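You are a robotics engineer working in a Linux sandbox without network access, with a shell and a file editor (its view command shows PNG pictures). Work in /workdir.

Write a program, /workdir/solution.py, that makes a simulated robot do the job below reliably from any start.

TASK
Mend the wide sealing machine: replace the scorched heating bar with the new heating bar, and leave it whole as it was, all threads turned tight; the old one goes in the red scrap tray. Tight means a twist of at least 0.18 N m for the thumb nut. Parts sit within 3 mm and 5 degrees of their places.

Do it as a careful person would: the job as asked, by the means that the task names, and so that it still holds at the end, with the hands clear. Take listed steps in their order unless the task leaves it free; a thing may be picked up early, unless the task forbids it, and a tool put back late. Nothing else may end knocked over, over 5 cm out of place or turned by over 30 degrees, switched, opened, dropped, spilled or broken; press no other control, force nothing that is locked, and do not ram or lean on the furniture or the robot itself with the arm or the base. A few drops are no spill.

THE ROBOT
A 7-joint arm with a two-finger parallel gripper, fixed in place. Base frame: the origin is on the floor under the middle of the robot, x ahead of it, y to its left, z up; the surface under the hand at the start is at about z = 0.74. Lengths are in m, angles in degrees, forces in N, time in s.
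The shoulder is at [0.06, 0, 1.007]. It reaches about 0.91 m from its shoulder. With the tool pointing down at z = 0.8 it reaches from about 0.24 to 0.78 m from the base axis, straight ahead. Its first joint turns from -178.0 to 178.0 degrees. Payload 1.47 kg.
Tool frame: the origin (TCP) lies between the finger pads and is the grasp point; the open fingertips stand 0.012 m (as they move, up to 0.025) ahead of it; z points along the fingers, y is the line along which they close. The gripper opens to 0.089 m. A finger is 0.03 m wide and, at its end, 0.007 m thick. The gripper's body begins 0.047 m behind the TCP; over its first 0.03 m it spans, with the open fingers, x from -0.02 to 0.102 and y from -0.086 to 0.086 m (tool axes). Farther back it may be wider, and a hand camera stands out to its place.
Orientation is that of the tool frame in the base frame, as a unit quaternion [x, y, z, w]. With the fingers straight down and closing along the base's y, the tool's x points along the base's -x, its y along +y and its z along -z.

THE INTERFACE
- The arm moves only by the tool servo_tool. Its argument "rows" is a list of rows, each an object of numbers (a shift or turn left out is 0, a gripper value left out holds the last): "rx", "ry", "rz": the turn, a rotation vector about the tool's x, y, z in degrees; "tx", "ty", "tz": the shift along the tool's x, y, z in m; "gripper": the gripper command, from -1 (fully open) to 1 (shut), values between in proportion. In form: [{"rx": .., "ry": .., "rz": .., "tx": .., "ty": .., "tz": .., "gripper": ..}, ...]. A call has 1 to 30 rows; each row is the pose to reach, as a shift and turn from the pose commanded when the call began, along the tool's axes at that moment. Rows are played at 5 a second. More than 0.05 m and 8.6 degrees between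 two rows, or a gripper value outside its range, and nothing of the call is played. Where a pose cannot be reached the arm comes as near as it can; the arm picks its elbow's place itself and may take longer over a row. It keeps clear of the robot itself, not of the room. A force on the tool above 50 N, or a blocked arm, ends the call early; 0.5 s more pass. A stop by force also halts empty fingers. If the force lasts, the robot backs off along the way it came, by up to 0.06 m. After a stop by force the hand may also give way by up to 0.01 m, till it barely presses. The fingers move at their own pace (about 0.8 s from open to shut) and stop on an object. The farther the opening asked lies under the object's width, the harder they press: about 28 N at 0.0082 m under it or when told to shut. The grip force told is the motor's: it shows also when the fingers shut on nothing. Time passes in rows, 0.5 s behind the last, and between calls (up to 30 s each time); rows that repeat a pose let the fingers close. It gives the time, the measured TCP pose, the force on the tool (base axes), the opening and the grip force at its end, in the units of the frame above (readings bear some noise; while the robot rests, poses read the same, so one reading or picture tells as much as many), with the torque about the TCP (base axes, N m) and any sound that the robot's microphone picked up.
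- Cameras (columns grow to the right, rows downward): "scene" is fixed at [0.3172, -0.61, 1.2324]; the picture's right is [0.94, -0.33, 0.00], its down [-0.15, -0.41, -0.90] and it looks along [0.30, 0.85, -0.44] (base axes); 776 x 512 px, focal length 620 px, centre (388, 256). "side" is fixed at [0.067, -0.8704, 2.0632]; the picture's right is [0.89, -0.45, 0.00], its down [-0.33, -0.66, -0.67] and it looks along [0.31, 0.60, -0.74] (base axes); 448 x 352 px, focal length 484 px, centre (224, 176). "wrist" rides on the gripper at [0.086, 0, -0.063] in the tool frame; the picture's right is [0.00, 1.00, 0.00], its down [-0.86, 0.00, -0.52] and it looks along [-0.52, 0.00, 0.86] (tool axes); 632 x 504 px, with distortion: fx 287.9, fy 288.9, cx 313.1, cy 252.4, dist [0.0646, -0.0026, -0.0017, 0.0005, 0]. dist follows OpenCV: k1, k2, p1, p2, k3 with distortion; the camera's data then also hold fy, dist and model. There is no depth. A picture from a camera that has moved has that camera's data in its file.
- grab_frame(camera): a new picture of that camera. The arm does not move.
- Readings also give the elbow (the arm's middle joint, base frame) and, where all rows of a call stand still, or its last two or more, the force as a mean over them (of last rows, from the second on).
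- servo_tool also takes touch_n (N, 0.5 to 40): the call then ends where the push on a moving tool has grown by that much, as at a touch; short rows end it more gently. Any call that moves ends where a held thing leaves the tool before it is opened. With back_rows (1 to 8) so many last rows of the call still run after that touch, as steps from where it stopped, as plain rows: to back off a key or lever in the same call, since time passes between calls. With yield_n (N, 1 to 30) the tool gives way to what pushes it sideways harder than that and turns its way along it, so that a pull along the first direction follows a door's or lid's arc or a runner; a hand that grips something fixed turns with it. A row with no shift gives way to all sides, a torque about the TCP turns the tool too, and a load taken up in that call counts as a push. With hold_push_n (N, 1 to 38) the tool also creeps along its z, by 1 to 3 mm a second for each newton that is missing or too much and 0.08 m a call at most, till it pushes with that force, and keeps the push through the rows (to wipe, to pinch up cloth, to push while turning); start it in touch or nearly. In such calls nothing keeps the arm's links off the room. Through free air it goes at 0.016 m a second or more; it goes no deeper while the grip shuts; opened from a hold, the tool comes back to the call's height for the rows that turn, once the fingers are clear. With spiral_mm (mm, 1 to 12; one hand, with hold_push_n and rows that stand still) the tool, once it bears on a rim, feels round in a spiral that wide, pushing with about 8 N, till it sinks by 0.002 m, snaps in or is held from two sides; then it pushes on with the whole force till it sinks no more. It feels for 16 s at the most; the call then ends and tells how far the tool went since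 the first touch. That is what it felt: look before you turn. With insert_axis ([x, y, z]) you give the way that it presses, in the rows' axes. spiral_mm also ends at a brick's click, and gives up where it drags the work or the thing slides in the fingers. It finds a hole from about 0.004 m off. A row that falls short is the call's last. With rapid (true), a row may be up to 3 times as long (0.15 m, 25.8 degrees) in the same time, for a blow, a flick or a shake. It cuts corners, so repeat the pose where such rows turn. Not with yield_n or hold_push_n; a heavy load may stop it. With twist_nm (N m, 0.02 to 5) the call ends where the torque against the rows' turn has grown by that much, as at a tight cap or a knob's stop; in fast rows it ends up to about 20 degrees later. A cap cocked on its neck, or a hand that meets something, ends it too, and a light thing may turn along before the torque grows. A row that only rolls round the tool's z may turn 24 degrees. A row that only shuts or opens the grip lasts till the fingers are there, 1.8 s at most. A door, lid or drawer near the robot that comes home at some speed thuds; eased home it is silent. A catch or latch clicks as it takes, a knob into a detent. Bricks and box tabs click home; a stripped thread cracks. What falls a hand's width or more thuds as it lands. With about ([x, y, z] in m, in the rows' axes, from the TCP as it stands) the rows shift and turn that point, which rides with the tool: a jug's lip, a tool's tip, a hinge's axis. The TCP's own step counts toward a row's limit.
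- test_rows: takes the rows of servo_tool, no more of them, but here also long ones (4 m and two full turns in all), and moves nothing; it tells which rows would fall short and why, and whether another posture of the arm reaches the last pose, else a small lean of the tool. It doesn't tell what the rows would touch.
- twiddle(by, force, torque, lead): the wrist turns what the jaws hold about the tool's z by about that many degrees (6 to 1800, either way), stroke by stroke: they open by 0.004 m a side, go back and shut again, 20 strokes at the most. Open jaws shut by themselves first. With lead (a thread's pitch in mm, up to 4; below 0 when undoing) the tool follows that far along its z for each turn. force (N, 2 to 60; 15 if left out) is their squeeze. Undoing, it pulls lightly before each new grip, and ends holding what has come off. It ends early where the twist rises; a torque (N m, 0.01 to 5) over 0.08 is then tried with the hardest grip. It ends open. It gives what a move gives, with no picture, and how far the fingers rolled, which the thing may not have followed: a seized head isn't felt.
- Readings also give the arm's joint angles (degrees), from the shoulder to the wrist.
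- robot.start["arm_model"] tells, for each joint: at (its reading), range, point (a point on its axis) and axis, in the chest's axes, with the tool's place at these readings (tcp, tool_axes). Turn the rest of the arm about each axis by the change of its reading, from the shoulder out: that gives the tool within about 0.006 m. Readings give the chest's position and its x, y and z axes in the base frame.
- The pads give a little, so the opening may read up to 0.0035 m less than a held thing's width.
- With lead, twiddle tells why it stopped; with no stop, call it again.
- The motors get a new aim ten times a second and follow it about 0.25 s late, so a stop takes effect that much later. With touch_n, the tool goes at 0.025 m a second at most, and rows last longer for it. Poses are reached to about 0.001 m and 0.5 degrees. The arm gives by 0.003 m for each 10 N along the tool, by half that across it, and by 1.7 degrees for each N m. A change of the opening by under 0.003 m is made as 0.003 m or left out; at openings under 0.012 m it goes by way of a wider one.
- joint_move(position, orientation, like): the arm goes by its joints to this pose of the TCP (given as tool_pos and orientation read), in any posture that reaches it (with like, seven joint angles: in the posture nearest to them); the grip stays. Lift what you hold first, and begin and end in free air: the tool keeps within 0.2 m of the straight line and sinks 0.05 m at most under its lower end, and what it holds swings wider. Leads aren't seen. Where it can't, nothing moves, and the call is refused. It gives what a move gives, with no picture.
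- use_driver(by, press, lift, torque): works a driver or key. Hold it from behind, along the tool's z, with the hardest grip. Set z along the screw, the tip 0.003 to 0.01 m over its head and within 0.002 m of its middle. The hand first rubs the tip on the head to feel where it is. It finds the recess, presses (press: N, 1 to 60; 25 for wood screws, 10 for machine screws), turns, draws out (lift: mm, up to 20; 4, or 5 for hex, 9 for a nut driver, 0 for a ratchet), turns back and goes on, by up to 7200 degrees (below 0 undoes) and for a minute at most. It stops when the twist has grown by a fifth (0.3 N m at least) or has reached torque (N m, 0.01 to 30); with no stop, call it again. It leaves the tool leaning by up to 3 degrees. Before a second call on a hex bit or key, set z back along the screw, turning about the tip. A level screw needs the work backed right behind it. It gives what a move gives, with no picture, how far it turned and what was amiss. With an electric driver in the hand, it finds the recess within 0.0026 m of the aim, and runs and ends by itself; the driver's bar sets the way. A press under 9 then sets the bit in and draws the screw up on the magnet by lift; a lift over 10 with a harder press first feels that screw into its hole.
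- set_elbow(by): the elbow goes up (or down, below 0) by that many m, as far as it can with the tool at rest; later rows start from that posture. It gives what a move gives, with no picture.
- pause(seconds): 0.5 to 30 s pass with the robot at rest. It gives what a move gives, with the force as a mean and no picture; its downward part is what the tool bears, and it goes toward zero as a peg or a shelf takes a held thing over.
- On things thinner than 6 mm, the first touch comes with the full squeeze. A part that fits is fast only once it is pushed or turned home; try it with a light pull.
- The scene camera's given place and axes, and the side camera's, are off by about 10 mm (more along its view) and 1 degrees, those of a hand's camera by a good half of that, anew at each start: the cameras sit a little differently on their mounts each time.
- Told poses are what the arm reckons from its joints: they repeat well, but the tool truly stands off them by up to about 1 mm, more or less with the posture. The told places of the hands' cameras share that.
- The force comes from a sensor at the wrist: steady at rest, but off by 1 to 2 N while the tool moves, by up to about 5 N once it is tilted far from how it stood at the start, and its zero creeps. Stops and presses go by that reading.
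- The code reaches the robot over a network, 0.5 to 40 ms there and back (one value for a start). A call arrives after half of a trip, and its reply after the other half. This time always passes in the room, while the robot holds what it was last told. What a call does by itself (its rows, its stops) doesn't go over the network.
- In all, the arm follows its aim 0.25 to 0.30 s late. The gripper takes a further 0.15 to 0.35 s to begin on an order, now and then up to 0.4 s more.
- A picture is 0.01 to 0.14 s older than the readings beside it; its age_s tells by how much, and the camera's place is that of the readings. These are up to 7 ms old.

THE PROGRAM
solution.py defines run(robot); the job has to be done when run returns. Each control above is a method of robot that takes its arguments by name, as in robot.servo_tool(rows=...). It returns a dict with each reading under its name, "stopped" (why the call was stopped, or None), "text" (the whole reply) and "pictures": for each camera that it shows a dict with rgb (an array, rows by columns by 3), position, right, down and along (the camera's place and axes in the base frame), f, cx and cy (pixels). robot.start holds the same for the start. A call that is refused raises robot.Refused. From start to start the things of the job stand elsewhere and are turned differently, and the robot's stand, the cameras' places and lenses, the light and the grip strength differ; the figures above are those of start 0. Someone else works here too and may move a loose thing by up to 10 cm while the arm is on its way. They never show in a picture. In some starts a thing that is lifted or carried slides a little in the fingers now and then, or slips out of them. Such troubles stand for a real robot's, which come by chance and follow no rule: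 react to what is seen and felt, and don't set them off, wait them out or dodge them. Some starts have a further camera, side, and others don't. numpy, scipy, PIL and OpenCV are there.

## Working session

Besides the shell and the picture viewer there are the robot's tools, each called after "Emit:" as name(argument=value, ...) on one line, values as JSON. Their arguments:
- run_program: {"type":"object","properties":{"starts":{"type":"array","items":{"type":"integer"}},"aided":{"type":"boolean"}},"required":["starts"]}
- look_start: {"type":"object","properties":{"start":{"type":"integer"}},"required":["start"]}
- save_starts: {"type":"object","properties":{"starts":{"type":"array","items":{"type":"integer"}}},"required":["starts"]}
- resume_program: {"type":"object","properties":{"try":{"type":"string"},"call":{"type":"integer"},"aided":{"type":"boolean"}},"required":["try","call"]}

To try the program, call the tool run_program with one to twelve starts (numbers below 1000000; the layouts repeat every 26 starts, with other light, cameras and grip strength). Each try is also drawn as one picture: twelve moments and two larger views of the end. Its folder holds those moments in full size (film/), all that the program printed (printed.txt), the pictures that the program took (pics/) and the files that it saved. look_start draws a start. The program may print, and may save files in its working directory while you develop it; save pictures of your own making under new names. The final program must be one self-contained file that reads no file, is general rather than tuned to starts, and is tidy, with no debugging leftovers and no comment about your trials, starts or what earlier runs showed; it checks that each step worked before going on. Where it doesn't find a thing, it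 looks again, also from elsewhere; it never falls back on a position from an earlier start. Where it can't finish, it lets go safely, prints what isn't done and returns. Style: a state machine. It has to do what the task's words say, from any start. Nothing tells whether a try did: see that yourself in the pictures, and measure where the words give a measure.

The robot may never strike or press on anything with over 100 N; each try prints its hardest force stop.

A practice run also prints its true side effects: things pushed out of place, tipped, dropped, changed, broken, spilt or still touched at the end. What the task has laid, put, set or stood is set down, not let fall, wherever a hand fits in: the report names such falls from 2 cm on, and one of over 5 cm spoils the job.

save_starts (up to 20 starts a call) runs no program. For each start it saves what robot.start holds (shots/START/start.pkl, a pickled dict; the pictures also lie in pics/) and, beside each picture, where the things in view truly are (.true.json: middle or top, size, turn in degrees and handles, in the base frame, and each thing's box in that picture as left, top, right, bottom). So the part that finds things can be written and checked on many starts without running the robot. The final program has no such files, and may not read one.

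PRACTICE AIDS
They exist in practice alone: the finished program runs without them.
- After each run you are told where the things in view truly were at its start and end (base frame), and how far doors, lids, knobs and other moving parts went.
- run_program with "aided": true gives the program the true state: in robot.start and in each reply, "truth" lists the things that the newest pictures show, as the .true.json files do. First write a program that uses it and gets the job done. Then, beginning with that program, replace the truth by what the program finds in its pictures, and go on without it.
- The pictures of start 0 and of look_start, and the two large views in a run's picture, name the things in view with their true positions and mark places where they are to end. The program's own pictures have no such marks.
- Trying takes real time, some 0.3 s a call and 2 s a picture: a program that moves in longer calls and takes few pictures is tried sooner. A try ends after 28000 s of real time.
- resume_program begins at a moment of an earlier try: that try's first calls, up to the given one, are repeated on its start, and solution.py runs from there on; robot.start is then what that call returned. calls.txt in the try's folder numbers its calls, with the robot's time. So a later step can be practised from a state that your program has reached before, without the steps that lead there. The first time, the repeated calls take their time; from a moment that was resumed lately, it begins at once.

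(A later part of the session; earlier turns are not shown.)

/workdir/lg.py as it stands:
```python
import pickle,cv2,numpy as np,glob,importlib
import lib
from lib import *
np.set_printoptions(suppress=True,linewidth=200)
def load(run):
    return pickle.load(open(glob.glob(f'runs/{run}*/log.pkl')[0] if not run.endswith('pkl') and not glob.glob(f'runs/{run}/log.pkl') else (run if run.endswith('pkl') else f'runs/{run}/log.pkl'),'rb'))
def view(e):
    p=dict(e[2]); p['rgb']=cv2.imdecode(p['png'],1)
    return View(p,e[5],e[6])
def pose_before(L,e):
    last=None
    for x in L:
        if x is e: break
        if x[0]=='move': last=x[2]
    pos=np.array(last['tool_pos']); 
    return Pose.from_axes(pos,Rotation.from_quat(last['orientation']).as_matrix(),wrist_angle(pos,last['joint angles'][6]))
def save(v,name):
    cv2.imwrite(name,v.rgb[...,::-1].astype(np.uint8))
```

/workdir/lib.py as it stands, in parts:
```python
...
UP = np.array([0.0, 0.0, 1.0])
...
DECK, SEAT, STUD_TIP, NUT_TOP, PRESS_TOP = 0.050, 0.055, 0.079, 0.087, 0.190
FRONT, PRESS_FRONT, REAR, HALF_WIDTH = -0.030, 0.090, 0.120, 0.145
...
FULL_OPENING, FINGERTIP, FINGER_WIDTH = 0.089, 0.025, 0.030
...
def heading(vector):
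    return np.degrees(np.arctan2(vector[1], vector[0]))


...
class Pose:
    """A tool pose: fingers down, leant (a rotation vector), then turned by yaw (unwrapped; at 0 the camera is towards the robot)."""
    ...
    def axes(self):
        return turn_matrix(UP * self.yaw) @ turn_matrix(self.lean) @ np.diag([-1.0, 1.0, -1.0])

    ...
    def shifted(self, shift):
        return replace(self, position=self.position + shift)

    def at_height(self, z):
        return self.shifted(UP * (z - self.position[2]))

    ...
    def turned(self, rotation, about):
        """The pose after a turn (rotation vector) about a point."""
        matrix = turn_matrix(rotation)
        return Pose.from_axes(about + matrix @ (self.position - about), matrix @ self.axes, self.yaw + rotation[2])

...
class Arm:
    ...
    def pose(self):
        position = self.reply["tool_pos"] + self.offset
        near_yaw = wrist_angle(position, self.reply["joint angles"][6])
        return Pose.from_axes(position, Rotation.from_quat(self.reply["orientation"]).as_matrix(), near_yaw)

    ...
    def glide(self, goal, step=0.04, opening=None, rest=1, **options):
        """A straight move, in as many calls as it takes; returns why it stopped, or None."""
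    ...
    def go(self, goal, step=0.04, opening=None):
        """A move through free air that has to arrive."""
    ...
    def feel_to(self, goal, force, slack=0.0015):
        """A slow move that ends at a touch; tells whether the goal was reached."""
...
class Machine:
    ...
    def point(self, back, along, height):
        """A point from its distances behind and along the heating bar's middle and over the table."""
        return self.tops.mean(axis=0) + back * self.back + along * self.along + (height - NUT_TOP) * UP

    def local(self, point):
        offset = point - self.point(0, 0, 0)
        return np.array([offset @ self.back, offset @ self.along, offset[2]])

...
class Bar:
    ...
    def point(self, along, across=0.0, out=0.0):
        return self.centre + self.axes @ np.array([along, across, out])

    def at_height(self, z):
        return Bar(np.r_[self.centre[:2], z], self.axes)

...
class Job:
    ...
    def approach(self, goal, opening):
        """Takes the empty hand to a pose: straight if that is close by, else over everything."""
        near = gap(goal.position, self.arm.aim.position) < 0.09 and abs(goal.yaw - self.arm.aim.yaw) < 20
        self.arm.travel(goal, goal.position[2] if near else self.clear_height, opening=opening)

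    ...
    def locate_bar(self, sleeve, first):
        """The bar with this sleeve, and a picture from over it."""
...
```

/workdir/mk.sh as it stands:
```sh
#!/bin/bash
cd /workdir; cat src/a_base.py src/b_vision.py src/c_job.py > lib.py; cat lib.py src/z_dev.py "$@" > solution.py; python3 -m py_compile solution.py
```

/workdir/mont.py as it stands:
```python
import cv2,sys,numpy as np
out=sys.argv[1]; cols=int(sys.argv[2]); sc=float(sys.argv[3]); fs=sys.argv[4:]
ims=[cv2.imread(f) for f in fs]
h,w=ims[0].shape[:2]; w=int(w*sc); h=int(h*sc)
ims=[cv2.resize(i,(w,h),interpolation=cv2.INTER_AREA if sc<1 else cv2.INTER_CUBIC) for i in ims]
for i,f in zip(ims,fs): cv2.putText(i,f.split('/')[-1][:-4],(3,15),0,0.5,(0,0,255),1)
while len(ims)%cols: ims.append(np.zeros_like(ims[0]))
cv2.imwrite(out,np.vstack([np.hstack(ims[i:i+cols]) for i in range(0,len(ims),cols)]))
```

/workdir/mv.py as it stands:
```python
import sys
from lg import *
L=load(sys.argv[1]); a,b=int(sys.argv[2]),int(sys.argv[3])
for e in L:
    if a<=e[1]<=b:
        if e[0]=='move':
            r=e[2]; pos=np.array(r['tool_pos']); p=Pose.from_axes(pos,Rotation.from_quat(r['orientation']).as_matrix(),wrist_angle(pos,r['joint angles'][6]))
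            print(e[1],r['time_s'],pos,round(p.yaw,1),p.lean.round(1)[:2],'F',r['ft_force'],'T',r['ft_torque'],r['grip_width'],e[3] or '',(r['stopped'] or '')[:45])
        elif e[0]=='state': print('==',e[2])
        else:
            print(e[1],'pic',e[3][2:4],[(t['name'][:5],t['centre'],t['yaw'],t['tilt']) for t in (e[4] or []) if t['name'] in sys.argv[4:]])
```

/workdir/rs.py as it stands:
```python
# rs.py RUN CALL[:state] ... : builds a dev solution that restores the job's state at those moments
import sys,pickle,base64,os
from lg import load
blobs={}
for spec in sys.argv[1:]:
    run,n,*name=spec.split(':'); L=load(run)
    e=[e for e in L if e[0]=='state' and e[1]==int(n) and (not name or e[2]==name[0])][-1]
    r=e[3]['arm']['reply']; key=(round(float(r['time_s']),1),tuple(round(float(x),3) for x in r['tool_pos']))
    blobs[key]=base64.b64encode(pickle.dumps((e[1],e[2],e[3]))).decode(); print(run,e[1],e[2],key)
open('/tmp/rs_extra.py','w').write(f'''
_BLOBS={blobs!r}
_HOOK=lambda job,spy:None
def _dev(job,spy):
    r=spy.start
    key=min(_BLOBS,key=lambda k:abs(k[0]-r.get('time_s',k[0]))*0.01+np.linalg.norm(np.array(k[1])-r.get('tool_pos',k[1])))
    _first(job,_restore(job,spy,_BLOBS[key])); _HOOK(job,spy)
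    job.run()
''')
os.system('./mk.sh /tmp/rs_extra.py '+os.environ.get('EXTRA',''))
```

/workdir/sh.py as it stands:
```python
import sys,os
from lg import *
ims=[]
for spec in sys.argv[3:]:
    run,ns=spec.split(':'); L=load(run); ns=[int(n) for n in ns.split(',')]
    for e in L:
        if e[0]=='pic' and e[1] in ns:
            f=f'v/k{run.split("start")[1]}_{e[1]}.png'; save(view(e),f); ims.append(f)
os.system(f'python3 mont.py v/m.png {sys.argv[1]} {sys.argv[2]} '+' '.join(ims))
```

Emit:
run_program(starts=[19,20,21,22,23,24,25,1,2,3,34,35], aided=true)

```text
start 19: the program ran to its end; ended at 706 s after 336 calls; force stops 0; side effects: none; picture: runs/020_start19/film.png
truly, at the start (base frame, m): new heating bar middle [0.605, -0.067, 0.746], turned 6.0 degrees; thumb nut middle [0.53, 0.248, 0.817], turned -90.0 degrees; thumb nut middle [0.53, 0.012, 0.817], turned -90.0 degrees; scorched heating bar middle [0.53, 0.13, 0.801], turned -90.0 degrees; scrap tray top [0.59, 0.4, 0.744], turned -90.0 degrees; press bar middle [0.649, 0.13, 0.908], turned to 100.0 degrees (shut 0.0, open 100.0); red scrap tray middle [0.59, 0.4, 0.754], turned -90.0 degrees
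truly, at the end (base frame, m): new heating bar middle [0.53, 0.13, 0.801], turned 90.0 degrees; thumb nut middle [0.53, 0.248, 0.817], turned -77.0 degrees; thumb nut middle [0.53, 0.012, 0.817], turned -111.0 degrees; scorched heating bar middle [0.592, 0.402, 0.75], turned 1.0 degrees; scrap tray top [0.59, 0.4, 0.744], turned -90.0 degrees; press bar middle [0.649, 0.13, 0.908], turned to 100.0 degrees (shut 0.0, open 100.0); leaflet middle [0.875, 0.137, 0.873], turned -91.0 degrees; red scrap tray middle [0.59, 0.4, 0.754], turned -90.0 degrees; bar rest middle [0.58, -0.145, 0.746], turned 0.0 degrees
truly, parts that move: press bar turns from 0 (shut) to 100 (open) degrees: 100 at the start, 100 to 100 on the way, 100 at the end
Thumb nut 1 is tight at 0.38 N m.
Thumb nut 2 is tight at 0.38 N m.
Done: the old bar is in the scrap tray, the new one is in its place, and both nuts are tight.
real 988 calls 336 sim 706.1

start 20: the program ran to its end; ended at 621 s after 348 calls; force stops 0; side effects: none; picture: runs/020_start20/film.png
truly, at the start (base frame, m): new heating bar middle [0.694, -0.28, 0.746], turned -177.0 degrees; thumb nut middle [0.63, 0.198, 0.817], turned -90.0 degrees; thumb nut middle [0.63, -0.038, 0.817], turned -90.0 degrees; scorched heating bar middle [0.63, 0.08, 0.801], turned -90.0 degrees; scrap tray top [0.69, 0.35, 0.744], turned -90.0 degrees; press bar middle [0.749, 0.08, 0.908], turned to 100.0 degrees (shut 0.0, open 100.0); red scrap tray middle [0.69, 0.35, 0.754], turned -90.0 degrees
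truly, at the end (base frame, m): new heating bar middle [0.577, 0.081, 0.746], turned -88.0 degrees; thumb nut middle [0.52, 0.15, 0.75], turned -121.0 degrees; thumb nut middle [0.52, 0.01, 0.75], turned -31.0 degrees; scorched heating bar middle [0.69, 0.351, 0.75], turned -1.0 degrees; scrap tray top [0.69, 0.35, 0.744], turned -90.0 degrees; press bar middle [0.749, 0.08, 0.908], turned to 100.0 degrees (shut 0.0, open 100.0); bar rest middle [0.68, -0.195, 0.746], turned 0.0 degrees; leaflet middle [0.927, 0.027, 0.873], turned -81.0 degrees; red scrap tray middle [0.69, 0.35, 0.754], turned -90.0 degrees
truly, parts that move: press bar turns from 0 (shut) to 100 (open) degrees: 100 at the start, 100 to 100 on the way, 100 at the end
   !! 189 389.6 [0.618, 0.0449, 0.8819] 0.0 stopped in row 5: the held thing left the tool; the commanded pose is  {'heard': 'thud'}
seat_new_bar: the held thing has left the fingers
take_bar: something is in the fingers' way
take_bar: something is in the fingers' way
take_bar: something is in the fingers' way
take_bar: something is in the fingers' way
take_bar: something is in the fingers' way
take_bar: something is in the fingers' way
take_bar: something is in the fingers' way
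take_bar: something is in the fingers' way
take_bar: something is in the fingers' way
take_bar: something is in the fingers' way
take_bar: something is in the fingers' way
take_bar: something is in the fingers' way
take_bar: something is in the fingers' way
take_bar: something is in the fingers' way
take_bar: something is in the fingers' way
Not done: the new bar on the studs; both thumb nuts tight; the last inspection
real 818 calls 348 sim 621.0

start 21: the program ran to its end; ended at 667 s after 321 calls; force stops 0; side effects: none; picture: runs/020_start21/film.png
truly, at the start (base frame, m): new heating bar middle [0.473, -0.244, 0.758], turned 151.0 degrees; thumb nut middle [0.53, 0.098, 0.817], turned -90.0 degrees; thumb nut middle [0.53, -0.138, 0.817], turned -90.0 degrees; scorched heating bar middle [0.53, -0.02, 0.801], turned -90.0 degrees; scrap tray top [0.59, 0.25, 0.744], turned -90.0 degrees; press bar middle [0.649, -0.02, 0.908], turned to 100.0 degrees (shut 0.0, open 100.0); red scrap tray middle [0.59, 0.25, 0.754], turned -90.0 degrees
truly, at the end (base frame, m): new heating bar middle [0.53, -0.02, 0.801], turned 90.0 degrees; thumb nut middle [0.53, 0.098, 0.817], turned -81.0 degrees; thumb nut middle [0.53, -0.138, 0.817], turned -74.0 degrees; scorched heating bar middle [0.593, 0.251, 0.75], turned -1.0 degrees; scrap tray top [0.59, 0.25, 0.744], turned -90.0 degrees; press bar middle [0.649, -0.02, 0.908], turned to 100.0 degrees (shut 0.0, open 100.0); leaflet middle [0.828, -0.053, 0.873], turned -95.0 degrees; red scrap tray middle [0.59, 0.25, 0.754], turned -90.0 degrees; bar rest middle [0.54, -0.292, 0.746], turned -23.0 degrees
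truly, parts that move: press bar turns from 0 (shut) to 100 (open) degrees: 100 at the start, 100 to 100 on the way, 100 at the end
Thumb nut 1 is tight at 0.44 N m.
Thumb nut 2 is tight at 0.48 N m.
Done: the old bar is in the scrap tray, the new one is in its place, and both nuts are tight.
real 990 calls 321 sim 667.2

start 22: the program ran to its end; ended at 657 s after 317 calls; force stops 0; side effects: none; picture: runs/020_start22/film.png
truly, at the start (base frame, m): new heating bar middle [0.383, -0.174, 0.746], turned 118.0 degrees; thumb nut middle [0.53, 0.148, 0.817], turned -90.0 degrees; thumb nut middle [0.53, -0.088, 0.817], turned -90.0 degrees; scorched heating bar middle [0.53, 0.03, 0.801], turned -90.0 degrees; scrap tray top [0.59, 0.3, 0.744], turned -90.0 degrees; press bar middle [0.649, 0.03, 0.908], turned to 100.0 degrees (shut 0.0, open 100.0); red scrap tray middle [0.59, 0.3, 0.754], turned -90.0 degrees
truly, at the end (base frame, m): new heating bar middle [0.53, 0.03, 0.801], turned 90.0 degrees; thumb nut middle [0.53, 0.148, 0.817], turned -81.0 degrees; thumb nut middle [0.53, -0.088, 0.817], turned -68.0 degrees; scorched heating bar middle [0.591, 0.301, 0.75], turned -1.0 degrees; scrap tray top [0.59, 0.3, 0.744], turned -90.0 degrees; press bar middle [0.649, 0.03, 0.908], turned to 100.0 degrees (shut 0.0, open 100.0); leaflet middle [0.871, 0.064, 0.873], turned -89.0 degrees; red scrap tray middle [0.59, 0.3, 0.754], turned -90.0 degrees; bar rest middle [0.58, -0.245, 0.746], turned 0.0 degrees
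truly, parts that move: press bar turns from 0 (shut) to 100 (open) degrees: 100 at the start, 100 to 100 on the way, 100 at the end
Thumb nut 1 is tight at 0.35 N m.
Thumb nut 2 is tight at 0.35 N m.
Done: the old bar is in the scrap tray, the new one is in its place, and both nuts are tight.
real 959 calls 317 sim 657.0

start 23: the program ran to its end; ended at 716 s after 350 calls; force stops 0; side effects: none; picture: runs/020_start23/film.png
truly, at the start (base frame, m): new heating bar middle [0.544, -0.14, 0.758], turned 6.0 degrees; thumb nut middle [0.63, 0.298, 0.817], turned -90.0 degrees; thumb nut middle [0.63, 0.062, 0.817], turned -90.0 degrees; scorched heating bar middle [0.63, 0.18, 0.801], turned -90.0 degrees; scrap tray top [0.69, 0.45, 0.744], turned -90.0 degrees; soy cracker pack middle [0.579, -0.253, 0.767], turned -16.0 degrees; bar rest middle [0.621, -0.143, 0.746], turned -18.0 degrees; shrimp cracker pack middle [0.66, -0.253, 0.767], turned 95.0 degrees; soy cracker pack middle [0.579, -0.334, 0.767], turned -53.0 degrees; seaweed cracker pack middle [0.66, -0.334, 0.767], turned 58.0 degrees; soy cracker pack middle [0.741, -0.253, 0.767], turned -154.0 degrees; seaweed cracker pack middle [0.579, -0.415, 0.767], turned -90.0 degrees; press bar middle [0.749, 0.18, 0.908], turned to 100.0 degrees (shut 0.0, open 100.0); seaweed cracker pack middle [0.741, -0.334, 0.767], turned 169.0 degrees; soy cracker pack middle [0.66, -0.415, 0.767], turned 21.0 degrees
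truly, at the end (base frame, m): new heating bar middle [0.631, 0.181, 0.801], turned 90.0 degrees; thumb nut middle [0.63, 0.298, 0.817], turned -76.0 degrees; thumb nut middle [0.63, 0.062, 0.817], turned -85.0 degrees; scorched heating bar middle [0.691, 0.451, 0.75], turned -1.0 degrees; scrap tray top [0.69, 0.45, 0.744], turned -90.0 degrees; press bar middle [0.749, 0.18, 0.908], turned to 100.0 degrees (shut 0.0, open 100.0); leaflet middle [0.892, 0.11, 0.873], turned -94.0 degrees; red scrap tray middle [0.69, 0.45, 0.754], turned -90.0 degrees; bar rest middle [0.621, -0.143, 0.746], turned -18.0 degrees
truly, parts that move: press bar turns from 0 (shut) to 100 (open) degrees: 100 at the start, 100 to 100 on the way, 100 at the end
Thumb nut 1 is tight at 0.37 N m.
Thumb nut 2 is tight at 0.36 N m.
Done: the old bar is in the scrap tray, the new one is in its place, and both nuts are tight.
real 1034 calls 350 sim 715.7

start 24: the program ran to its end; ended at 744 s after 385 calls; force stops 0; side effects: none; picture: runs/020_start24/film.png
truly, at the start (base frame, m): new heating bar middle [0.666, -0.226, 0.746], turned 2.0 degrees; thumb nut middle [0.63, 0.098, 0.817], turned -90.0 degrees; thumb nut middle [0.63, -0.138, 0.817], turned -90.0 degrees; scorched heating bar middle [0.63, -0.02, 0.801], turned -90.0 degrees; scrap tray top [0.69, 0.25, 0.744], turned -90.0 degrees; press bar middle [0.749, -0.02, 0.908], turned to 100.0 degrees (shut 0.0, open 100.0); bar rest middle [0.68, -0.295, 0.746], turned 0.0 degrees
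truly, at the end (base frame, m): new heating bar middle [0.631, -0.02, 0.801], turned 90.0 degrees; thumb nut middle [0.63, 0.098, 0.817], turned -71.0 degrees; thumb nut middle [0.63, -0.138, 0.817], turned -65.0 degrees; scorched heating bar middle [0.692, 0.252, 0.75], turned 0.0 degrees; scrap tray top [0.69, 0.25, 0.744], turned -90.0 degrees; press bar middle [0.749, -0.02, 0.908], turned to 100.0 degrees (shut 0.0, open 100.0); red scrap tray middle [0.69, 0.25, 0.754], turned -90.0 degrees; bar rest middle [0.68, -0.295, 0.746], turned 0.0 degrees; leaflet middle [0.978, 0.098, 0.873], turned -89.0 degrees
truly, parts that move: press bar turns from 0 (shut) to 100 (open) degrees: 100 at the start, 100 to 100 on the way, 100 at the end
calibrate: the pictures of the thumb nuts don't agree
take_bar: the heating bar isn't where it was
Thumb nut 1 is tight at 0.35 N m.
Thumb nut 2 is tight at 0.34 N m.
inspect: a thumb nut doesn't show in its place
Done: the old bar is in the scrap tray, the new one is in its place, and both nuts are tight.
real 1028 calls 385 sim 744.3

start 25: the program ran to its end; ended at 727 s after 348 calls; force stops 0; side effects: none; picture: runs/020_start25/film.png
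truly, at the start (base frame, m): new heating bar middle [0.602, -0.171, 0.758], turned -166.0 degrees; thumb nut middle [0.63, 0.198, 0.817], turned -90.0 degrees; thumb nut middle [0.63, -0.038, 0.817], turned -90.0 degrees; scorched heating bar middle [0.63, 0.08, 0.801], turned -90.0 degrees; scrap tray top [0.69, 0.35, 0.744], turned -90.0 degrees; press bar middle [0.749, 0.08, 0.908], turned to 100.0 degrees (shut 0.0, open 100.0)
truly, at the end (base frame, m): new heating bar middle [0.63, 0.08, 0.801], turned -90.0 degrees; thumb nut middle [0.63, 0.198, 0.817], turned -29.0 degrees; thumb nut middle [0.63, -0.038, 0.817], turned -20.0 degrees; scorched heating bar middle [0.691, 0.352, 0.75], turned -1.0 degrees; scrap tray top [0.69, 0.35, 0.744], turned -90.0 degrees; press bar middle [0.749, 0.08, 0.908], turned to 100.0 degrees (shut 0.0, open 100.0); leaflet middle [0.9, 0.008, 0.873], turned -87.0 degrees; red scrap tray middle [0.69, 0.35, 0.754], turned -90.0 degrees; bar rest middle [0.68, -0.195, 0.746], turned 0.0 degrees
truly, parts that move: press bar turns from 0 (shut) to 100 (open) degrees: 100 at the start, 100 to 100 on the way, 100 at the end
Thumb nut 1 is tight at 0.34 N m.
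take_nut: a thumb nut has gone from its place
Thumb nut 2 is tight at 0.35 N m.
Done: the old bar is in the scrap tray, the new one is in its place, and both nuts are tight.
real 1004 calls 348 sim 727.1

start 1: the program ran to its end; ended at 687 s after 337 calls; force stops 0; side effects: none; picture: runs/020_start1/film.png
truly, at the start (base frame, m): new heating bar middle [0.598, -0.202, 0.758], turned -29.0 degrees; thumb nut middle [0.53, 0.198, 0.817], turned -90.0 degrees; thumb nut middle [0.53, -0.038, 0.817], turned -90.0 degrees; scorched heating bar middle [0.53, 0.08, 0.801], turned -90.0 degrees; scrap tray top [0.59, 0.35, 0.744], turned -90.0 degrees; soy cracker pack middle [0.479, -0.353, 0.767], turned -16.0 degrees; shrimp cracker pack middle [0.56, -0.353, 0.767], turned 95.0 degrees; soy cracker pack middle [0.479, -0.434, 0.767], turned -53.0 degrees; bar rest middle [0.58, -0.195, 0.746], turned 0.0 degrees; seaweed cracker pack middle [0.56, -0.434, 0.767], turned 58.0 degrees; soy cracker pack middle [0.641, -0.353, 0.767], turned -154.0 degrees; seaweed cracker pack middle [0.479, -0.515, 0.767], turned -90.0 degrees; seaweed cracker pack middle [0.641, -0.434, 0.767], turned 169.0 degrees; soy cracker pack middle [0.56, -0.515, 0.767], turned 21.0 degrees; press bar middle [0.649, 0.08, 0.908], turned to 100.0 degrees (shut 0.0, open 100.0)
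truly, at the end (base frame, m): new heating bar middle [0.531, 0.08, 0.801], turned -90.0 degrees; thumb nut middle [0.53, 0.198, 0.817], turned -75.0 degrees; thumb nut middle [0.53, -0.038, 0.817], turned -121.0 degrees; scorched heating bar middle [0.589, 0.352, 0.75], turned 1.0 degrees; scrap tray top [0.59, 0.35, 0.744], turned -90.0 degrees; press bar middle [0.649, 0.08, 0.908], turned to 100.0 degrees (shut 0.0, open 100.0); leaflet middle [0.849, 0.007, 0.873], turned -93.0 degrees; red scrap tray middle [0.59, 0.35, 0.754], turned -90.0 degrees; bar rest middle [0.58, -0.195, 0.746], turned 0.0 degrees
truly, parts that move: press bar turns from 0 (shut) to 100 (open) degrees: 100 at the start, 100 to 100 on the way, 100 at the end
Thumb nut 1 is tight at 0.34 N m.
Thumb nut 2 is tight at 0.37 N m.
Done: the old bar is in the scrap tray, the new one is in its place, and both nuts are tight.
real 957 calls 337 sim 687.1

start 2: the program ran to its end; ended at 663 s after 319 calls; force stops 0; side effects: none; picture: runs/020_start2/film.png
truly, at the start (base frame, m): new heating bar middle [0.553, -0.216, 0.755], turned -148.0 degrees; thumb nut middle [0.53, 0.148, 0.817], turned -90.0 degrees; thumb nut middle [0.53, -0.088, 0.817], turned -90.0 degrees; scorched heating bar middle [0.53, 0.03, 0.801], turned -90.0 degrees; scrap tray top [0.59, 0.3, 0.744], turned -90.0 degrees; red scrap tray middle [0.59, 0.3, 0.754], turned -90.0 degrees; press bar middle [0.649, 0.03, 0.908], turned to 100.0 degrees (shut 0.0, open 100.0)
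truly, at the end (base frame, m): new heating bar middle [0.53, 0.03, 0.801], turned -90.0 degrees; thumb nut middle [0.53, 0.148, 0.817], turned -75.0 degrees; thumb nut middle [0.53, -0.088, 0.817], turned -78.0 degrees; scorched heating bar middle [0.59, 0.3, 0.75], turned 1.0 degrees; scrap tray top [0.59, 0.299, 0.744], turned -90.0 degrees; press bar middle [0.649, 0.03, 0.908], turned to 100.0 degrees (shut 0.0, open 100.0); leaflet middle [0.881, -0.019, 0.873], turned -91.0 degrees; red scrap tray middle [0.59, 0.299, 0.754], turned -90.0 degrees; bar rest middle [0.58, -0.245, 0.746], turned 0.0 degrees
truly, parts that move: press bar turns from 0 (shut) to 100 (open) degrees: 100 at the start, 100 to 100 on the way, 100 at the end
Thumb nut 1 is tight at 0.35 N m.
Thumb nut 2 is tight at 0.34 N m.
Done: the old bar is in the scrap tray, the new one is in its place, and both nuts are tight.
real 957 calls 319 sim 663.4

start 3: the program ran to its end; ended at 717 s after 333 calls; force stops 0; side effects: none; picture: runs/020_start3/film.png
truly, at the start (base frame, m): new heating bar middle [0.496, -0.249, 0.758], turned 160.0 degrees; thumb nut middle [0.53, 0.148, 0.817], turned -90.0 degrees; thumb nut middle [0.53, -0.088, 0.817], turned -90.0 degrees; scorched heating bar middle [0.53, 0.03, 0.801], turned -90.0 degrees; scrap tray top [0.59, 0.3, 0.744], turned -90.0 degrees; soy cracker pack middle [0.479, -0.403, 0.767], turned -16.0 degrees; shrimp cracker pack middle [0.56, -0.403, 0.767], turned 95.0 degrees; soy cracker pack middle [0.479, -0.484, 0.767], turned -53.0 degrees; bar rest middle [0.58, -0.242, 0.746], turned 0.0 degrees
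truly, at the end (base frame, m): new heating bar middle [0.53, 0.03, 0.801], turned -90.0 degrees; thumb nut middle [0.53, 0.148, 0.817], turned -86.0 degrees; thumb nut middle [0.53, -0.088, 0.817], turned -72.0 degrees; scorched heating bar middle [0.591, 0.302, 0.75], turned 1.0 degrees; scrap tray top [0.59, 0.3, 0.744], turned -90.0 degrees; press bar middle [0.649, 0.03, 0.908], turned to 100.0 degrees (shut 0.0, open 100.0); leaflet middle [0.778, -0.036, 0.873], turned -90.0 degrees; red scrap tray middle [0.59, 0.3, 0.754], turned -90.0 degrees; bar rest middle [0.58, -0.242, 0.746], turned 0.0 degrees
truly, parts that move: press bar turns from 0 (shut) to 100 (open) degrees: 100 at the start, 100 to 100 on the way, 100 at the end
Thumb nut 1 is tight at 0.43 N m.
Thumb nut 2 is tight at 0.33 N m.
Done: the old bar is in the scrap tray, the new one is in its place, and both nuts are tight.
real 1002 calls 333 sim 717.0

start 34: the program ran to its end; ended at 708 s after 339 calls; force stops 0; side effects: none; picture: runs/020_start34/film.png
truly, at the start (base frame, m): new heating bar middle [0.677, -0.077, 0.758], turned 7.0 degrees; thumb nut middle [0.63, 0.298, 0.817], turned -90.0 degrees; thumb nut middle [0.63, 0.062, 0.817], turned -90.0 degrees; scorched heating bar middle [0.63, 0.18, 0.801], turned -90.0 degrees; scrap tray top [0.69, 0.45, 0.744], turned -90.0 degrees; soy cracker pack middle [0.579, -0.253, 0.767], turned -16.0 degrees; bar rest middle [0.68, -0.095, 0.746], turned 0.0 degrees; press bar middle [0.749, 0.18, 0.908], turned to 100.0 degrees (shut 0.0, open 100.0)
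truly, at the end (base frame, m): new heating bar middle [0.63, 0.18, 0.801], turned 90.0 degrees; thumb nut middle [0.63, 0.298, 0.817], turned -67.0 degrees; thumb nut middle [0.63, 0.062, 0.817], turned -84.0 degrees; scorched heating bar middle [0.689, 0.452, 0.75], turned -1.0 degrees; scrap tray top [0.69, 0.45, 0.744], turned -90.0 degrees; press bar middle [0.749, 0.18, 0.908], turned to 100.0 degrees (shut 0.0, open 100.0); leaflet middle [0.978, 0.204, 0.873], turned -91.0 degrees; red scrap tray middle [0.69, 0.45, 0.754], turned -90.0 degrees; bar rest middle [0.68, -0.094, 0.746], turned 0.0 degrees
truly, parts that move: press bar turns from 0 (shut) to 100 (open) degrees: 100 at the start, 100 to 100 on the way, 100 at the end
Thumb nut 1 is tight at 0.34 N m.
Thumb nut 2 is tight at 0.35 N m.
Done: the old bar is in the scrap tray, the new one is in its place, and both nuts are tight.
real 1000 calls 339 sim 708.2

start 35: the program ran to its end; ended at 739 s after 379 calls; force stops 0; side effects: none; picture: runs/020_start35/film.png
truly, at the start (base frame, m): new heating bar middle [0.651, -0.202, 0.751], turned -41.0 degrees; thumb nut middle [0.58, 0.198, 0.817], turned -90.0 degrees; thumb nut middle [0.58, -0.038, 0.817], turned -90.0 degrees; scorched heating bar middle [0.58, 0.08, 0.801], turned -90.0 degrees; scrap tray top [0.64, 0.35, 0.744], turned -90.0 degrees; press bar middle [0.699, 0.08, 0.908], turned to 100.0 degrees (shut 0.0, open 100.0)
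truly, at the end (base frame, m): new heating bar middle [0.58, 0.081, 0.801], turned -90.0 degrees; thumb nut middle [0.58, 0.198, 0.817], turned -74.0 degrees; thumb nut middle [0.58, -0.038, 0.817], turned -17.0 degrees; scorched heating bar middle [0.641, 0.351, 0.75], turned 1.0 degrees; scrap tray top [0.64, 0.35, 0.744], turned -90.0 degrees; press bar middle [0.699, 0.08, 0.908], turned to 100.0 degrees (shut 0.0, open 100.0); leaflet middle [0.916, 0.028, 0.873], turned -89.0 degrees; red scrap tray middle [0.64, 0.35, 0.754], turned -90.0 degrees; bar rest middle [0.63, -0.195, 0.746], turned 0.0 degrees
truly, parts that move: press bar turns from 0 (shut) to 100 (open) degrees: 100 at the start, 100 to 100 on the way, 100 at the end
lower_new_bar: the new bar isn't home
take_bar: the heating bar isn't where it was
Thumb nut 1 is tight at 0.43 N m.
Thumb nut 2 is tight at 0.37 N m.
Done: the old bar is in the scrap tray, the new one is in its place, and both nuts are tight.
real 1020 calls 379 sim 739.4
```

```bash
cd /workdir; cat runs/020_start20/states.txt; python3 mv.py 020_start20 184 225 'new heating bar' | cut -c1-170; python3 sh.py 3 1.0 020_start20:195,199,201
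```

```text
find_machine@0 calibrate@3 survey@31 undo_nut@38 park_nut@79 find_nut@91 undo_nut@94 park_nut@134 find_nut@146 take_bar@149 scrap_old_bar@159 take_bar@173 seat_new_bar@184 recover@189 take_bar@192 recover@199 take_bar@202 recover@210 take_bar@213 recover@220 take_bar@223 recover@230 take_bar@233 recover@241 take_bar@244 recover@251 take_bar@254 recover@262 take_bar@265 recover@272 take_bar@275 recover@283 take_bar@286 recover@293 take_bar@296 recover@304 take_bar@307 recover@314 take_bar@317 recover@324 take_bar@327 recover@335 take_bar@338 recover@345
184 380.6 [ 0.659  -0.2821  0.8038] 2.9 [-0.  -0.2] F [0.3, 0.0, -1.9] T [0.0, 0.12, 0.0] 0.0241 {'touch_n': 10} 
== seat_new_bar
185 pic ['held_bar', 'carry_bar'] [('new h', [0.693, -0.28, 0.782], -177.0, 0)]
186 382.7 [ 0.6595 -0.2816  0.8833] 2.9 [-0.  -0.1] F [0.8, 0.2, -1.8] T [-0.02, 0.2, 0.01] 0.0241  
187 384.6 [ 0.5259 -0.2825  0.8826] 2.9 [-0.  -0.1] F [0.7, -0.1, -1.7] T [0.0, 0.19, 0.0] 0.0241  
188 388.2 [0.5262 0.0454 0.8822] 90.0 [ 0.1 -0.1] F [0.7, -0.1, -1.7] T [-0.03, 0.14, 0.0] 0.0241  
189 389.6 [0.618  0.0449 0.8819] 90.0 [ 0.2 -0.1] F [0.6, 0.0, -0.4] T [0.0, 0.11, 0.02] 0.0  stopped in row 5: the held thing left the too
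== recover
190 391.1 [0.6179 0.045  0.882 ] 90.0 [ 0.2 -0.1] F [0.3, 0.0, -0.4] T [0.0, 0.08, 0.01] 0.037  
191 392.5 [0.6182 0.0449 0.9318] 90.0 [ 0.2 -0.1] F [0.4, 0.0, -0.4] T [-0.01, 0.07, 0.01] 0.037  
192 393.7 [0.6177 0.0443 0.9808] 90.0 [ 0.2 -0.1] F [0.3, -0.2, -0.1] T [0.03, 0.08, 0.01] 0.037  
== take_bar
193 394.8 [0.6184 0.0449 1.0205] 90.0 [ 0.2 -0.1] F [0.6, 0.0, -0.3] T [0.0, 0.11, 0.01] 0.037  
194 396.3 [0.6187 0.0495 1.0207] 89.8 [ 0.2 -0.1] F [0.5, 0.1, -0.4] T [-0.03, 0.09, 0.0] 0.0888  
195 pic ['look_over', 'search'] [('new h', [0.577, 0.081, 0.746], -88.0, 0)]
196 399.0 [0.5784 0.0454 0.8415] 92.4 [ 0.1 13.8] F [0.3, -0.1, -0.3] T [0.0, 0.08, 0.0] 0.0327  
197 pic ['take_bar', 'g'] [('new h', [0.577, 0.081, 0.746], -88.0, 0)]
198 401.3 [0.5796 0.0451 0.8204] 92.4 [-0.2 14.1] F [-0.7, 0.2, 1.2] T [-0.02, 0.08, 0.01] 0.0323 {'touch_n': 6} stopped in row 8: the force on the tool chang
199 402.4 [0.5797 0.045  0.8205] 92.5 [-0.3 14.3] F [-0.2, -0.3, 2.0] T [0.03, 0.09, -0.03] 0.0323 {'touch_n': 6} stopped in row 3: the force on the tool chang
== recover
200 403.6 [0.5796 0.045  0.8204] 92.5 [ 0.2 14.5] F [-0.3, -0.5, 2.0] T [-0.01, 0.08, -0.02] 0.0363  
201 405.0 [0.5797 0.045  0.8702] 92.5 [ 0.1 14.5] F [0.4, 0.0, -0.6] T [-0.02, 0.09, -0.01] 0.0363  
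202 406.3 [0.5796 0.0463 0.9802] 92.6 [0.3 0.4] F [0.3, 0.2, -0.4] T [-0.04, 0.08, 0.01] 0.0363  
== take_bar
203 407.5 [0.5797 0.0458 1.02  ] 92.6 [0.4 0.4] F [0.6, -0.2, -0.5] T [0.03, 0.12, 0.0] 0.0363  
204 409.0 [0.5778 0.0513 1.0199] 90.0 [-0.   0.2] F [0.4, 0.0, -0.2] T [-0.01, 0.08, 0.01] 0.0888  
205 pic ['look_over', 'search'] [('new h', [0.577, 0.081, 0.746], -88.0, 0)]
206 415.5 [0.5776 0.1007 0.9804] 272.4 [-0.3  8.9] F [0.6, -0.2, -0.3] T [0.03, 0.12, 0.01] 0.0327  
207 417.1 [0.5769 0.1002 0.842 ] 272.3 [-0.3  8.9] F [0.5, 0.0, -0.1] T [0.0, 0.1, 0.02] 0.0327  
208 pic ['take_bar', 'g'] [('new h', [0.577, 0.081, 0.746], -88.0, 0)]
209 419.6 [0.5775 0.1012 0.8194] 272.3 [0.2 8.1] F [-0.4, -0.4, 2.1] T [-0.02, 0.07, 0.01] 0.0327 {'touch_n': 6} stopped in row 9: the force on the tool chang
210 420.8 [0.5772 0.1012 0.8193] 272.3 [0.2 8.1] F [-0.5, -0.2, 2.3] T [-0.04, 0.06, -0.01] 0.0327 {'touch_n': 6} stopped in row 3: the force on the tool chang
== recover
211 421.8 [0.576  0.1012 0.8189] 272.4 [0.2 8.1] F [-0.4, 0.8, 2.1] T [0.0, 0.09, 0.02] 0.037  
212 423.1 [0.5769 0.1008 0.8684] 272.8 [0.  8.1] F [0.3, 0.0, -0.3] T [0.02, 0.07, 0.02] 0.037  
213 424.5 [0.5773 0.1015 0.9796] 272.4 [-0.2  0. ] F [0.4, -0.1, -0.1] T [0.02, 0.09, 0.01] 0.037  
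== take_bar
214 425.7 [0.5767 0.1014 1.0197] 272.4 [-0.2  0. ] F [0.5, 0.1, -0.3] T [0.0, 0.11, 0.01] 0.037  
215 427.1 [0.5784 0.111  1.0203] 270.3 [-0.2  0. ] F [0.3, -0.2, -0.2] T [0.03, 0.07, 0.01] 0.0888  
216 pic ['look_over', 'search'] [('new h', [0.577, 0.081, 0.746], -88.0, 0)]
217 429.8 [0.5759 0.1153 0.8441] 272.5 [-0.2 15. ] F [0.6, -0.1, -0.1] T [0.01, 0.11, 0.03] 0.0327  
218 pic ['take_bar', 'g'] [('new h', [0.577, 0.081, 0.746], -88.0, 0)]
219 432.3 [0.5768 0.1154 0.8208] 272.5 [ 0.2 15. ] F [0.7, -0.1, 0.3] T [0.01, 0.12, 0.03] 0.0327 {'touch_n': 6} stopped in row 9: the force on the tool chang
220 433.4 [0.5765 0.1155 0.8207] 272.4 [ 0.2 14.7] F [0.9, 0.5, 0.6] T [0.01, 0.09, 0.04] 0.0327 {'touch_n': 6} stopped in row 3: the force on the tool chang
== recover
221 434.9 [0.576  0.1154 0.8206] 272.4 [-0.2 14.5] F [0.4, 0.0, 0.0] T [-0.01, 0.08, 0.02] 0.0373  
222 436.2 [0.5767 0.115  0.8703] 272.6 [-0.1 14.7] F [0.5, 0.0, 0.0] T [0.01, 0.1, 0.02] 0.037  
223 437.6 [0.577  0.1152 0.9799] 272.4 [-0.3  0.2] F [0.3, 0.2, -0.2] T [-0.01, 0.09, 0.0] 0.037  
== take_bar
224 438.8 [0.5775 0.1154 1.0204] 272.4 [-0.4  0.1] F [0.3, 0.3, -0.4] T [-0.04, 0.08, 0.01] 0.037  
225 440.2 [0.5785 0.1105 1.0205] 270.2 [-0.4  0.2] F [0.1, 0.2, -0.3] T [-0.03, 0.05, 0.01] 0.0888  
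```

```bash
cd /workdir; python3 sh.py 3 1.0 020_start20:195,197,208; ls runs/020_start20/film | head -20
```

```text
00_0s.png
01_25s.png
02_59s.png
03_84s.png
04_109s.png
05_140s.png
06_193s.png
07_243s.png
08_309s.png
09_388s.png
10_511s.png
11_621s.png
```

View /workdir/v/m.png

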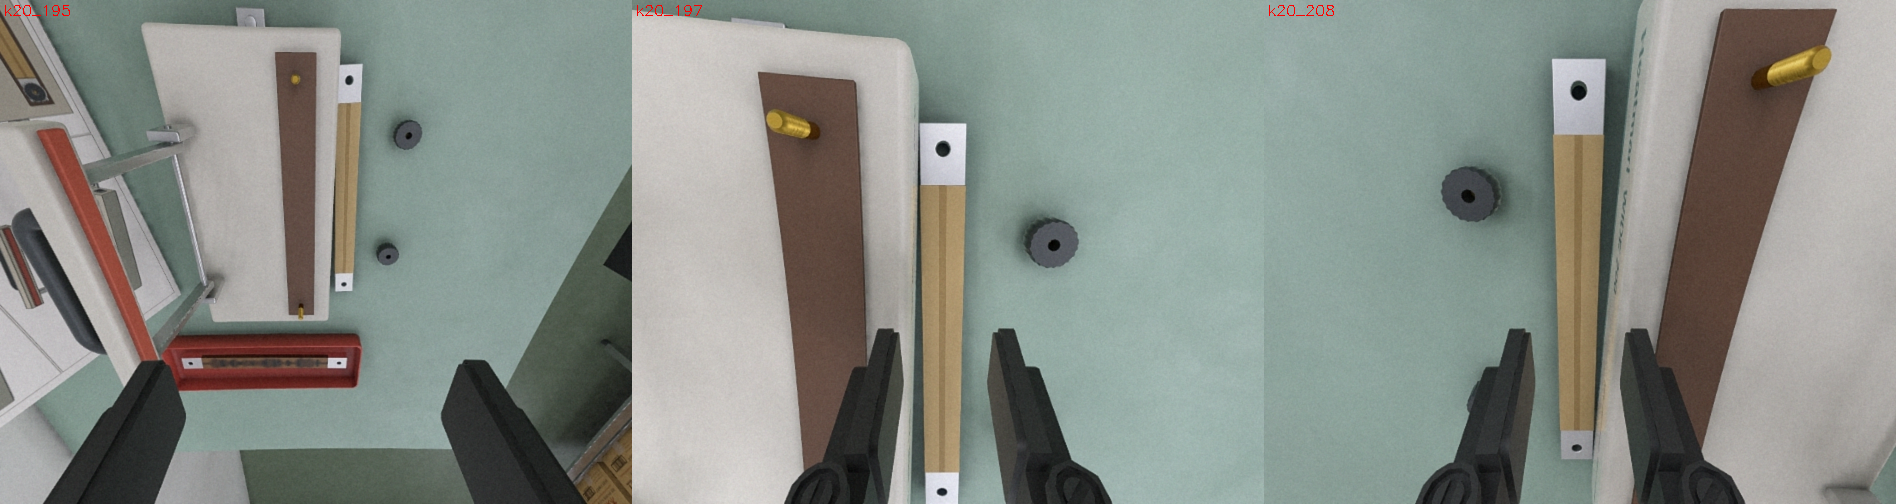

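View /workdir/runs/020_start20/film.png

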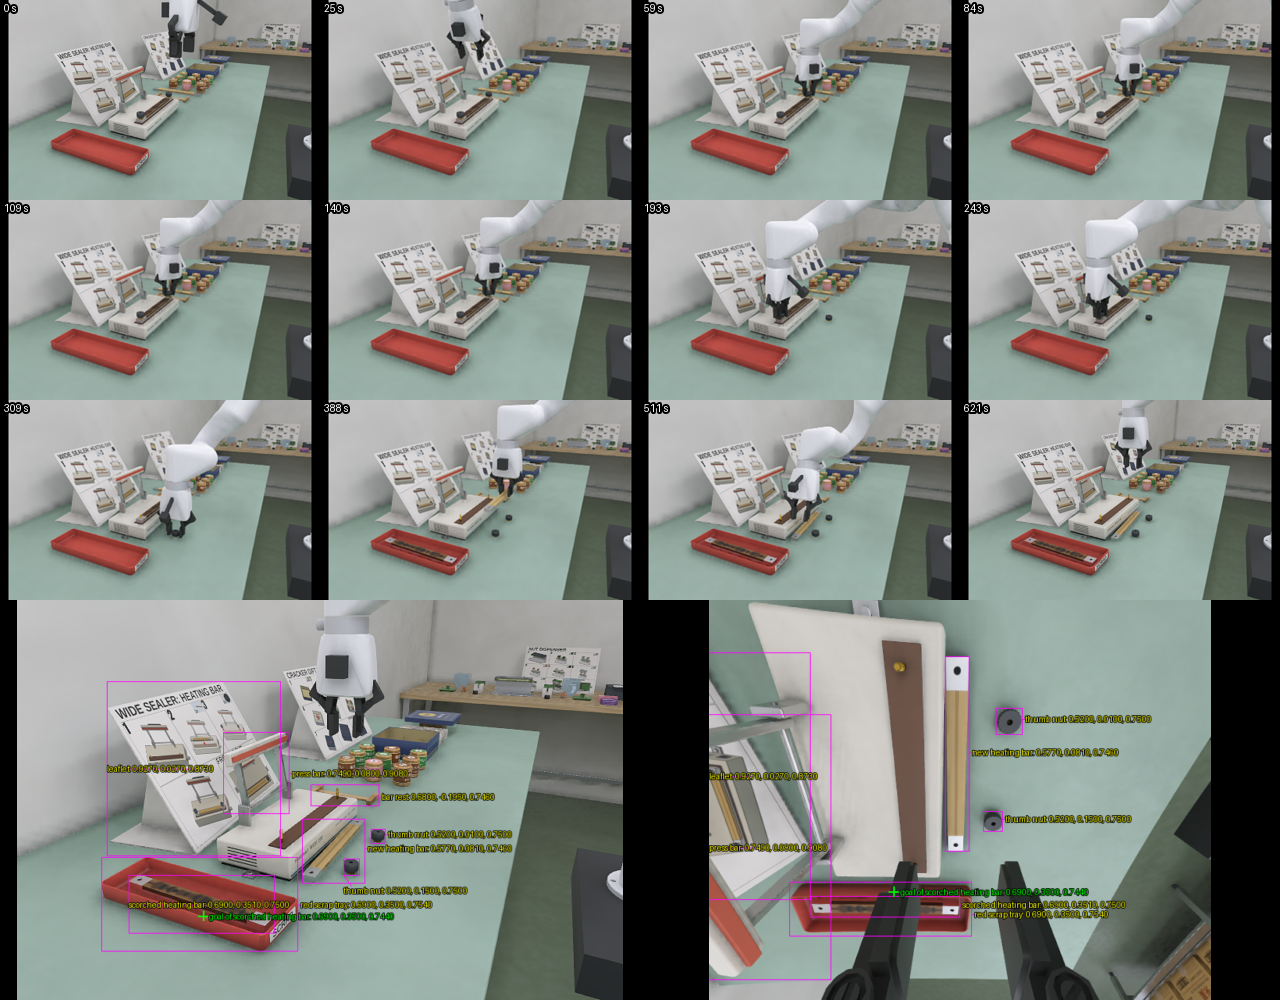

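```bash
cd /workdir; cat > x1.py <<'E'

def _HOOK(job,spy):
    arm,m=job.arm,job.machine
    bar,view=job.locate_bar('gold',job.bars['gold'].centre)
    print('bar',m.local(bar.centre),heading(bar.axes[:,0]))
    way=-m.back
    for lean,push in ((20,6),):
        p=Pose(bar.centre+UP*FINGERTIP,90.).turned(np.cross(UP,way)*lean,bar.centre)
        p=p.shifted(way*0.0)
        job.approach(p.shifted(UP*0.07),0.0)
        print('touch',arm.feel_to(p.shifted(-UP*0.004),push),arm.pose.position-p.position,arm.reply['ft_force'])
        arm.glide(arm.aim.shifted(-UP*0.0015)); print(arm.reply['ft_force'])
        for i in range(4):
            arm.glide(arm.aim.shifted(way*0.01),0.005); print(arm.pose.position-p.position,arm.reply['ft_force'])
        arm.go(arm.aim.shifted(UP*0.07))
        bar,view=job.locate_bar('gold',bar.centre)
        print('bar',m.local(bar.centre),heading(bar.axes[:,0]))
    # profile on the machine's right side wall
    for opening in (0.033,0.0):
        for d in (0.012,0.018,0.024,0.030,0.036):
            d+=opening/2-0.004
            p=Pose(m.point(0.0,HALF_WIDTH+d,DECK+0.035),180.)
            job.approach(p,opening)
            r=arm.feel_to(p.at_height(job.table+0.029),4)
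            print(opening,round(d,4),r,m.local(arm.pose.position).round(4),arm.reply['ft_force'])
            arm.go(p)
    job.run=lambda:None
E
EXTRA=x1.py python3 rs.py 020_start20:192:take_bar
```

```text
020_start20 192 take_bar (393.7, (0.618, 0.044, 0.981))
```

Emit:
resume_program(try="020_start20", call=192, aided=true)

```text
start 20: the program ran to its end; ended at 477 s after 56 calls; force stops 0; side effects: none; picture: runs/021_start20/film.png
truly, at the start (base frame, m): new heating bar middle [0.694, -0.28, 0.746], turned -177.0 degrees; thumb nut middle [0.63, 0.198, 0.817], turned -90.0 degrees; thumb nut middle [0.63, -0.038, 0.817], turned -90.0 degrees; scorched heating bar middle [0.63, 0.08, 0.801], turned -90.0 degrees; scrap tray top [0.69, 0.35, 0.744], turned -90.0 degrees; press bar middle [0.749, 0.08, 0.908], turned to 100.0 degrees (shut 0.0, open 100.0); red scrap tray middle [0.69, 0.35, 0.754], turned -90.0 degrees
truly, at the end (base frame, m): new heating bar middle [0.541, 0.081, 0.746], turned -87.0 degrees; thumb nut middle [0.512, 0.15, 0.75], turned -123.0 degrees; thumb nut middle [0.518, 0.01, 0.75], turned -31.0 degrees; scorched heating bar middle [0.691, 0.352, 0.75], turned -1.0 degrees; scrap tray top [0.691, 0.351, 0.744], turned -90.0 degrees; red scrap tray middle [0.691, 0.351, 0.754], turned -90.0 degrees; press bar middle [0.749, 0.08, 0.908], turned to 100.0 degrees (shut 0.0, open 100.0); leaflet middle [0.927, 0.027, 0.873], turned -81.0 degrees
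truly, parts that move: press bar turns from 0 (shut) to 100 (open) degrees: 100 at the start, 100 to 100 on the way, 100 at the end
bar [-0.05274599  0.00057325  0.00912859] 92.38838006549112
touch False [ 0.00028289 -0.00041616  0.00397671] [-0.5, -0.3, 1.1]
[0.6, 0.0, 2.1]
[-0.00841711 -0.00071616  0.00397671] [2.2, -0.5, 3.3]
[-0.01891711 -0.00031616  0.00397671] [2.4, 0.2, 3.3]
[-0.02901711 -0.00021616  0.00387671] [1.9, 0.0, 3.1]
[-0.03841711 -0.00041616  0.00397671] [2.4, -0.7, 4.2]
bar [-0.08928844  0.00063688  0.01068753] 92.59600855247292
0.033 0.0245 False [0.0006 0.1701 0.0772] [0.2, -0.2, 0.5]
0.033 0.0305 False [-0.0004  0.1755  0.0693] [0.3, 0.1, 0.2]
0.033 0.0365 False [0.0001 0.1825 0.0385] [-0.4, 2.1, 1.5]
0.033 0.0425 True [0.0003 0.1881 0.0297] [1.3, 2.8, 1.6]
0.033 0.0485 False [0.0005 0.1931 0.0455] [0.9, 0.3, 0.4]
0.0 0.008 False [0.0002 0.1531 0.077 ] [0.1, 0.2, 0.6]
0.0 0.014 False [-0.0001  0.1589  0.0693] [0.8, 0.2, 0.2]
0.0 0.02 False [-0.0001  0.1655  0.0444] [-0.7, 0.3, 1.7]
0.0 0.026 False [-0.0001  0.1725  0.0303] [0.4, 1.2, 0.2]
0.0 0.032 True [-0.0003  0.177   0.0292] [0.4, -0.1, -0.3]
real 73 calls 248 sim 476.5
```

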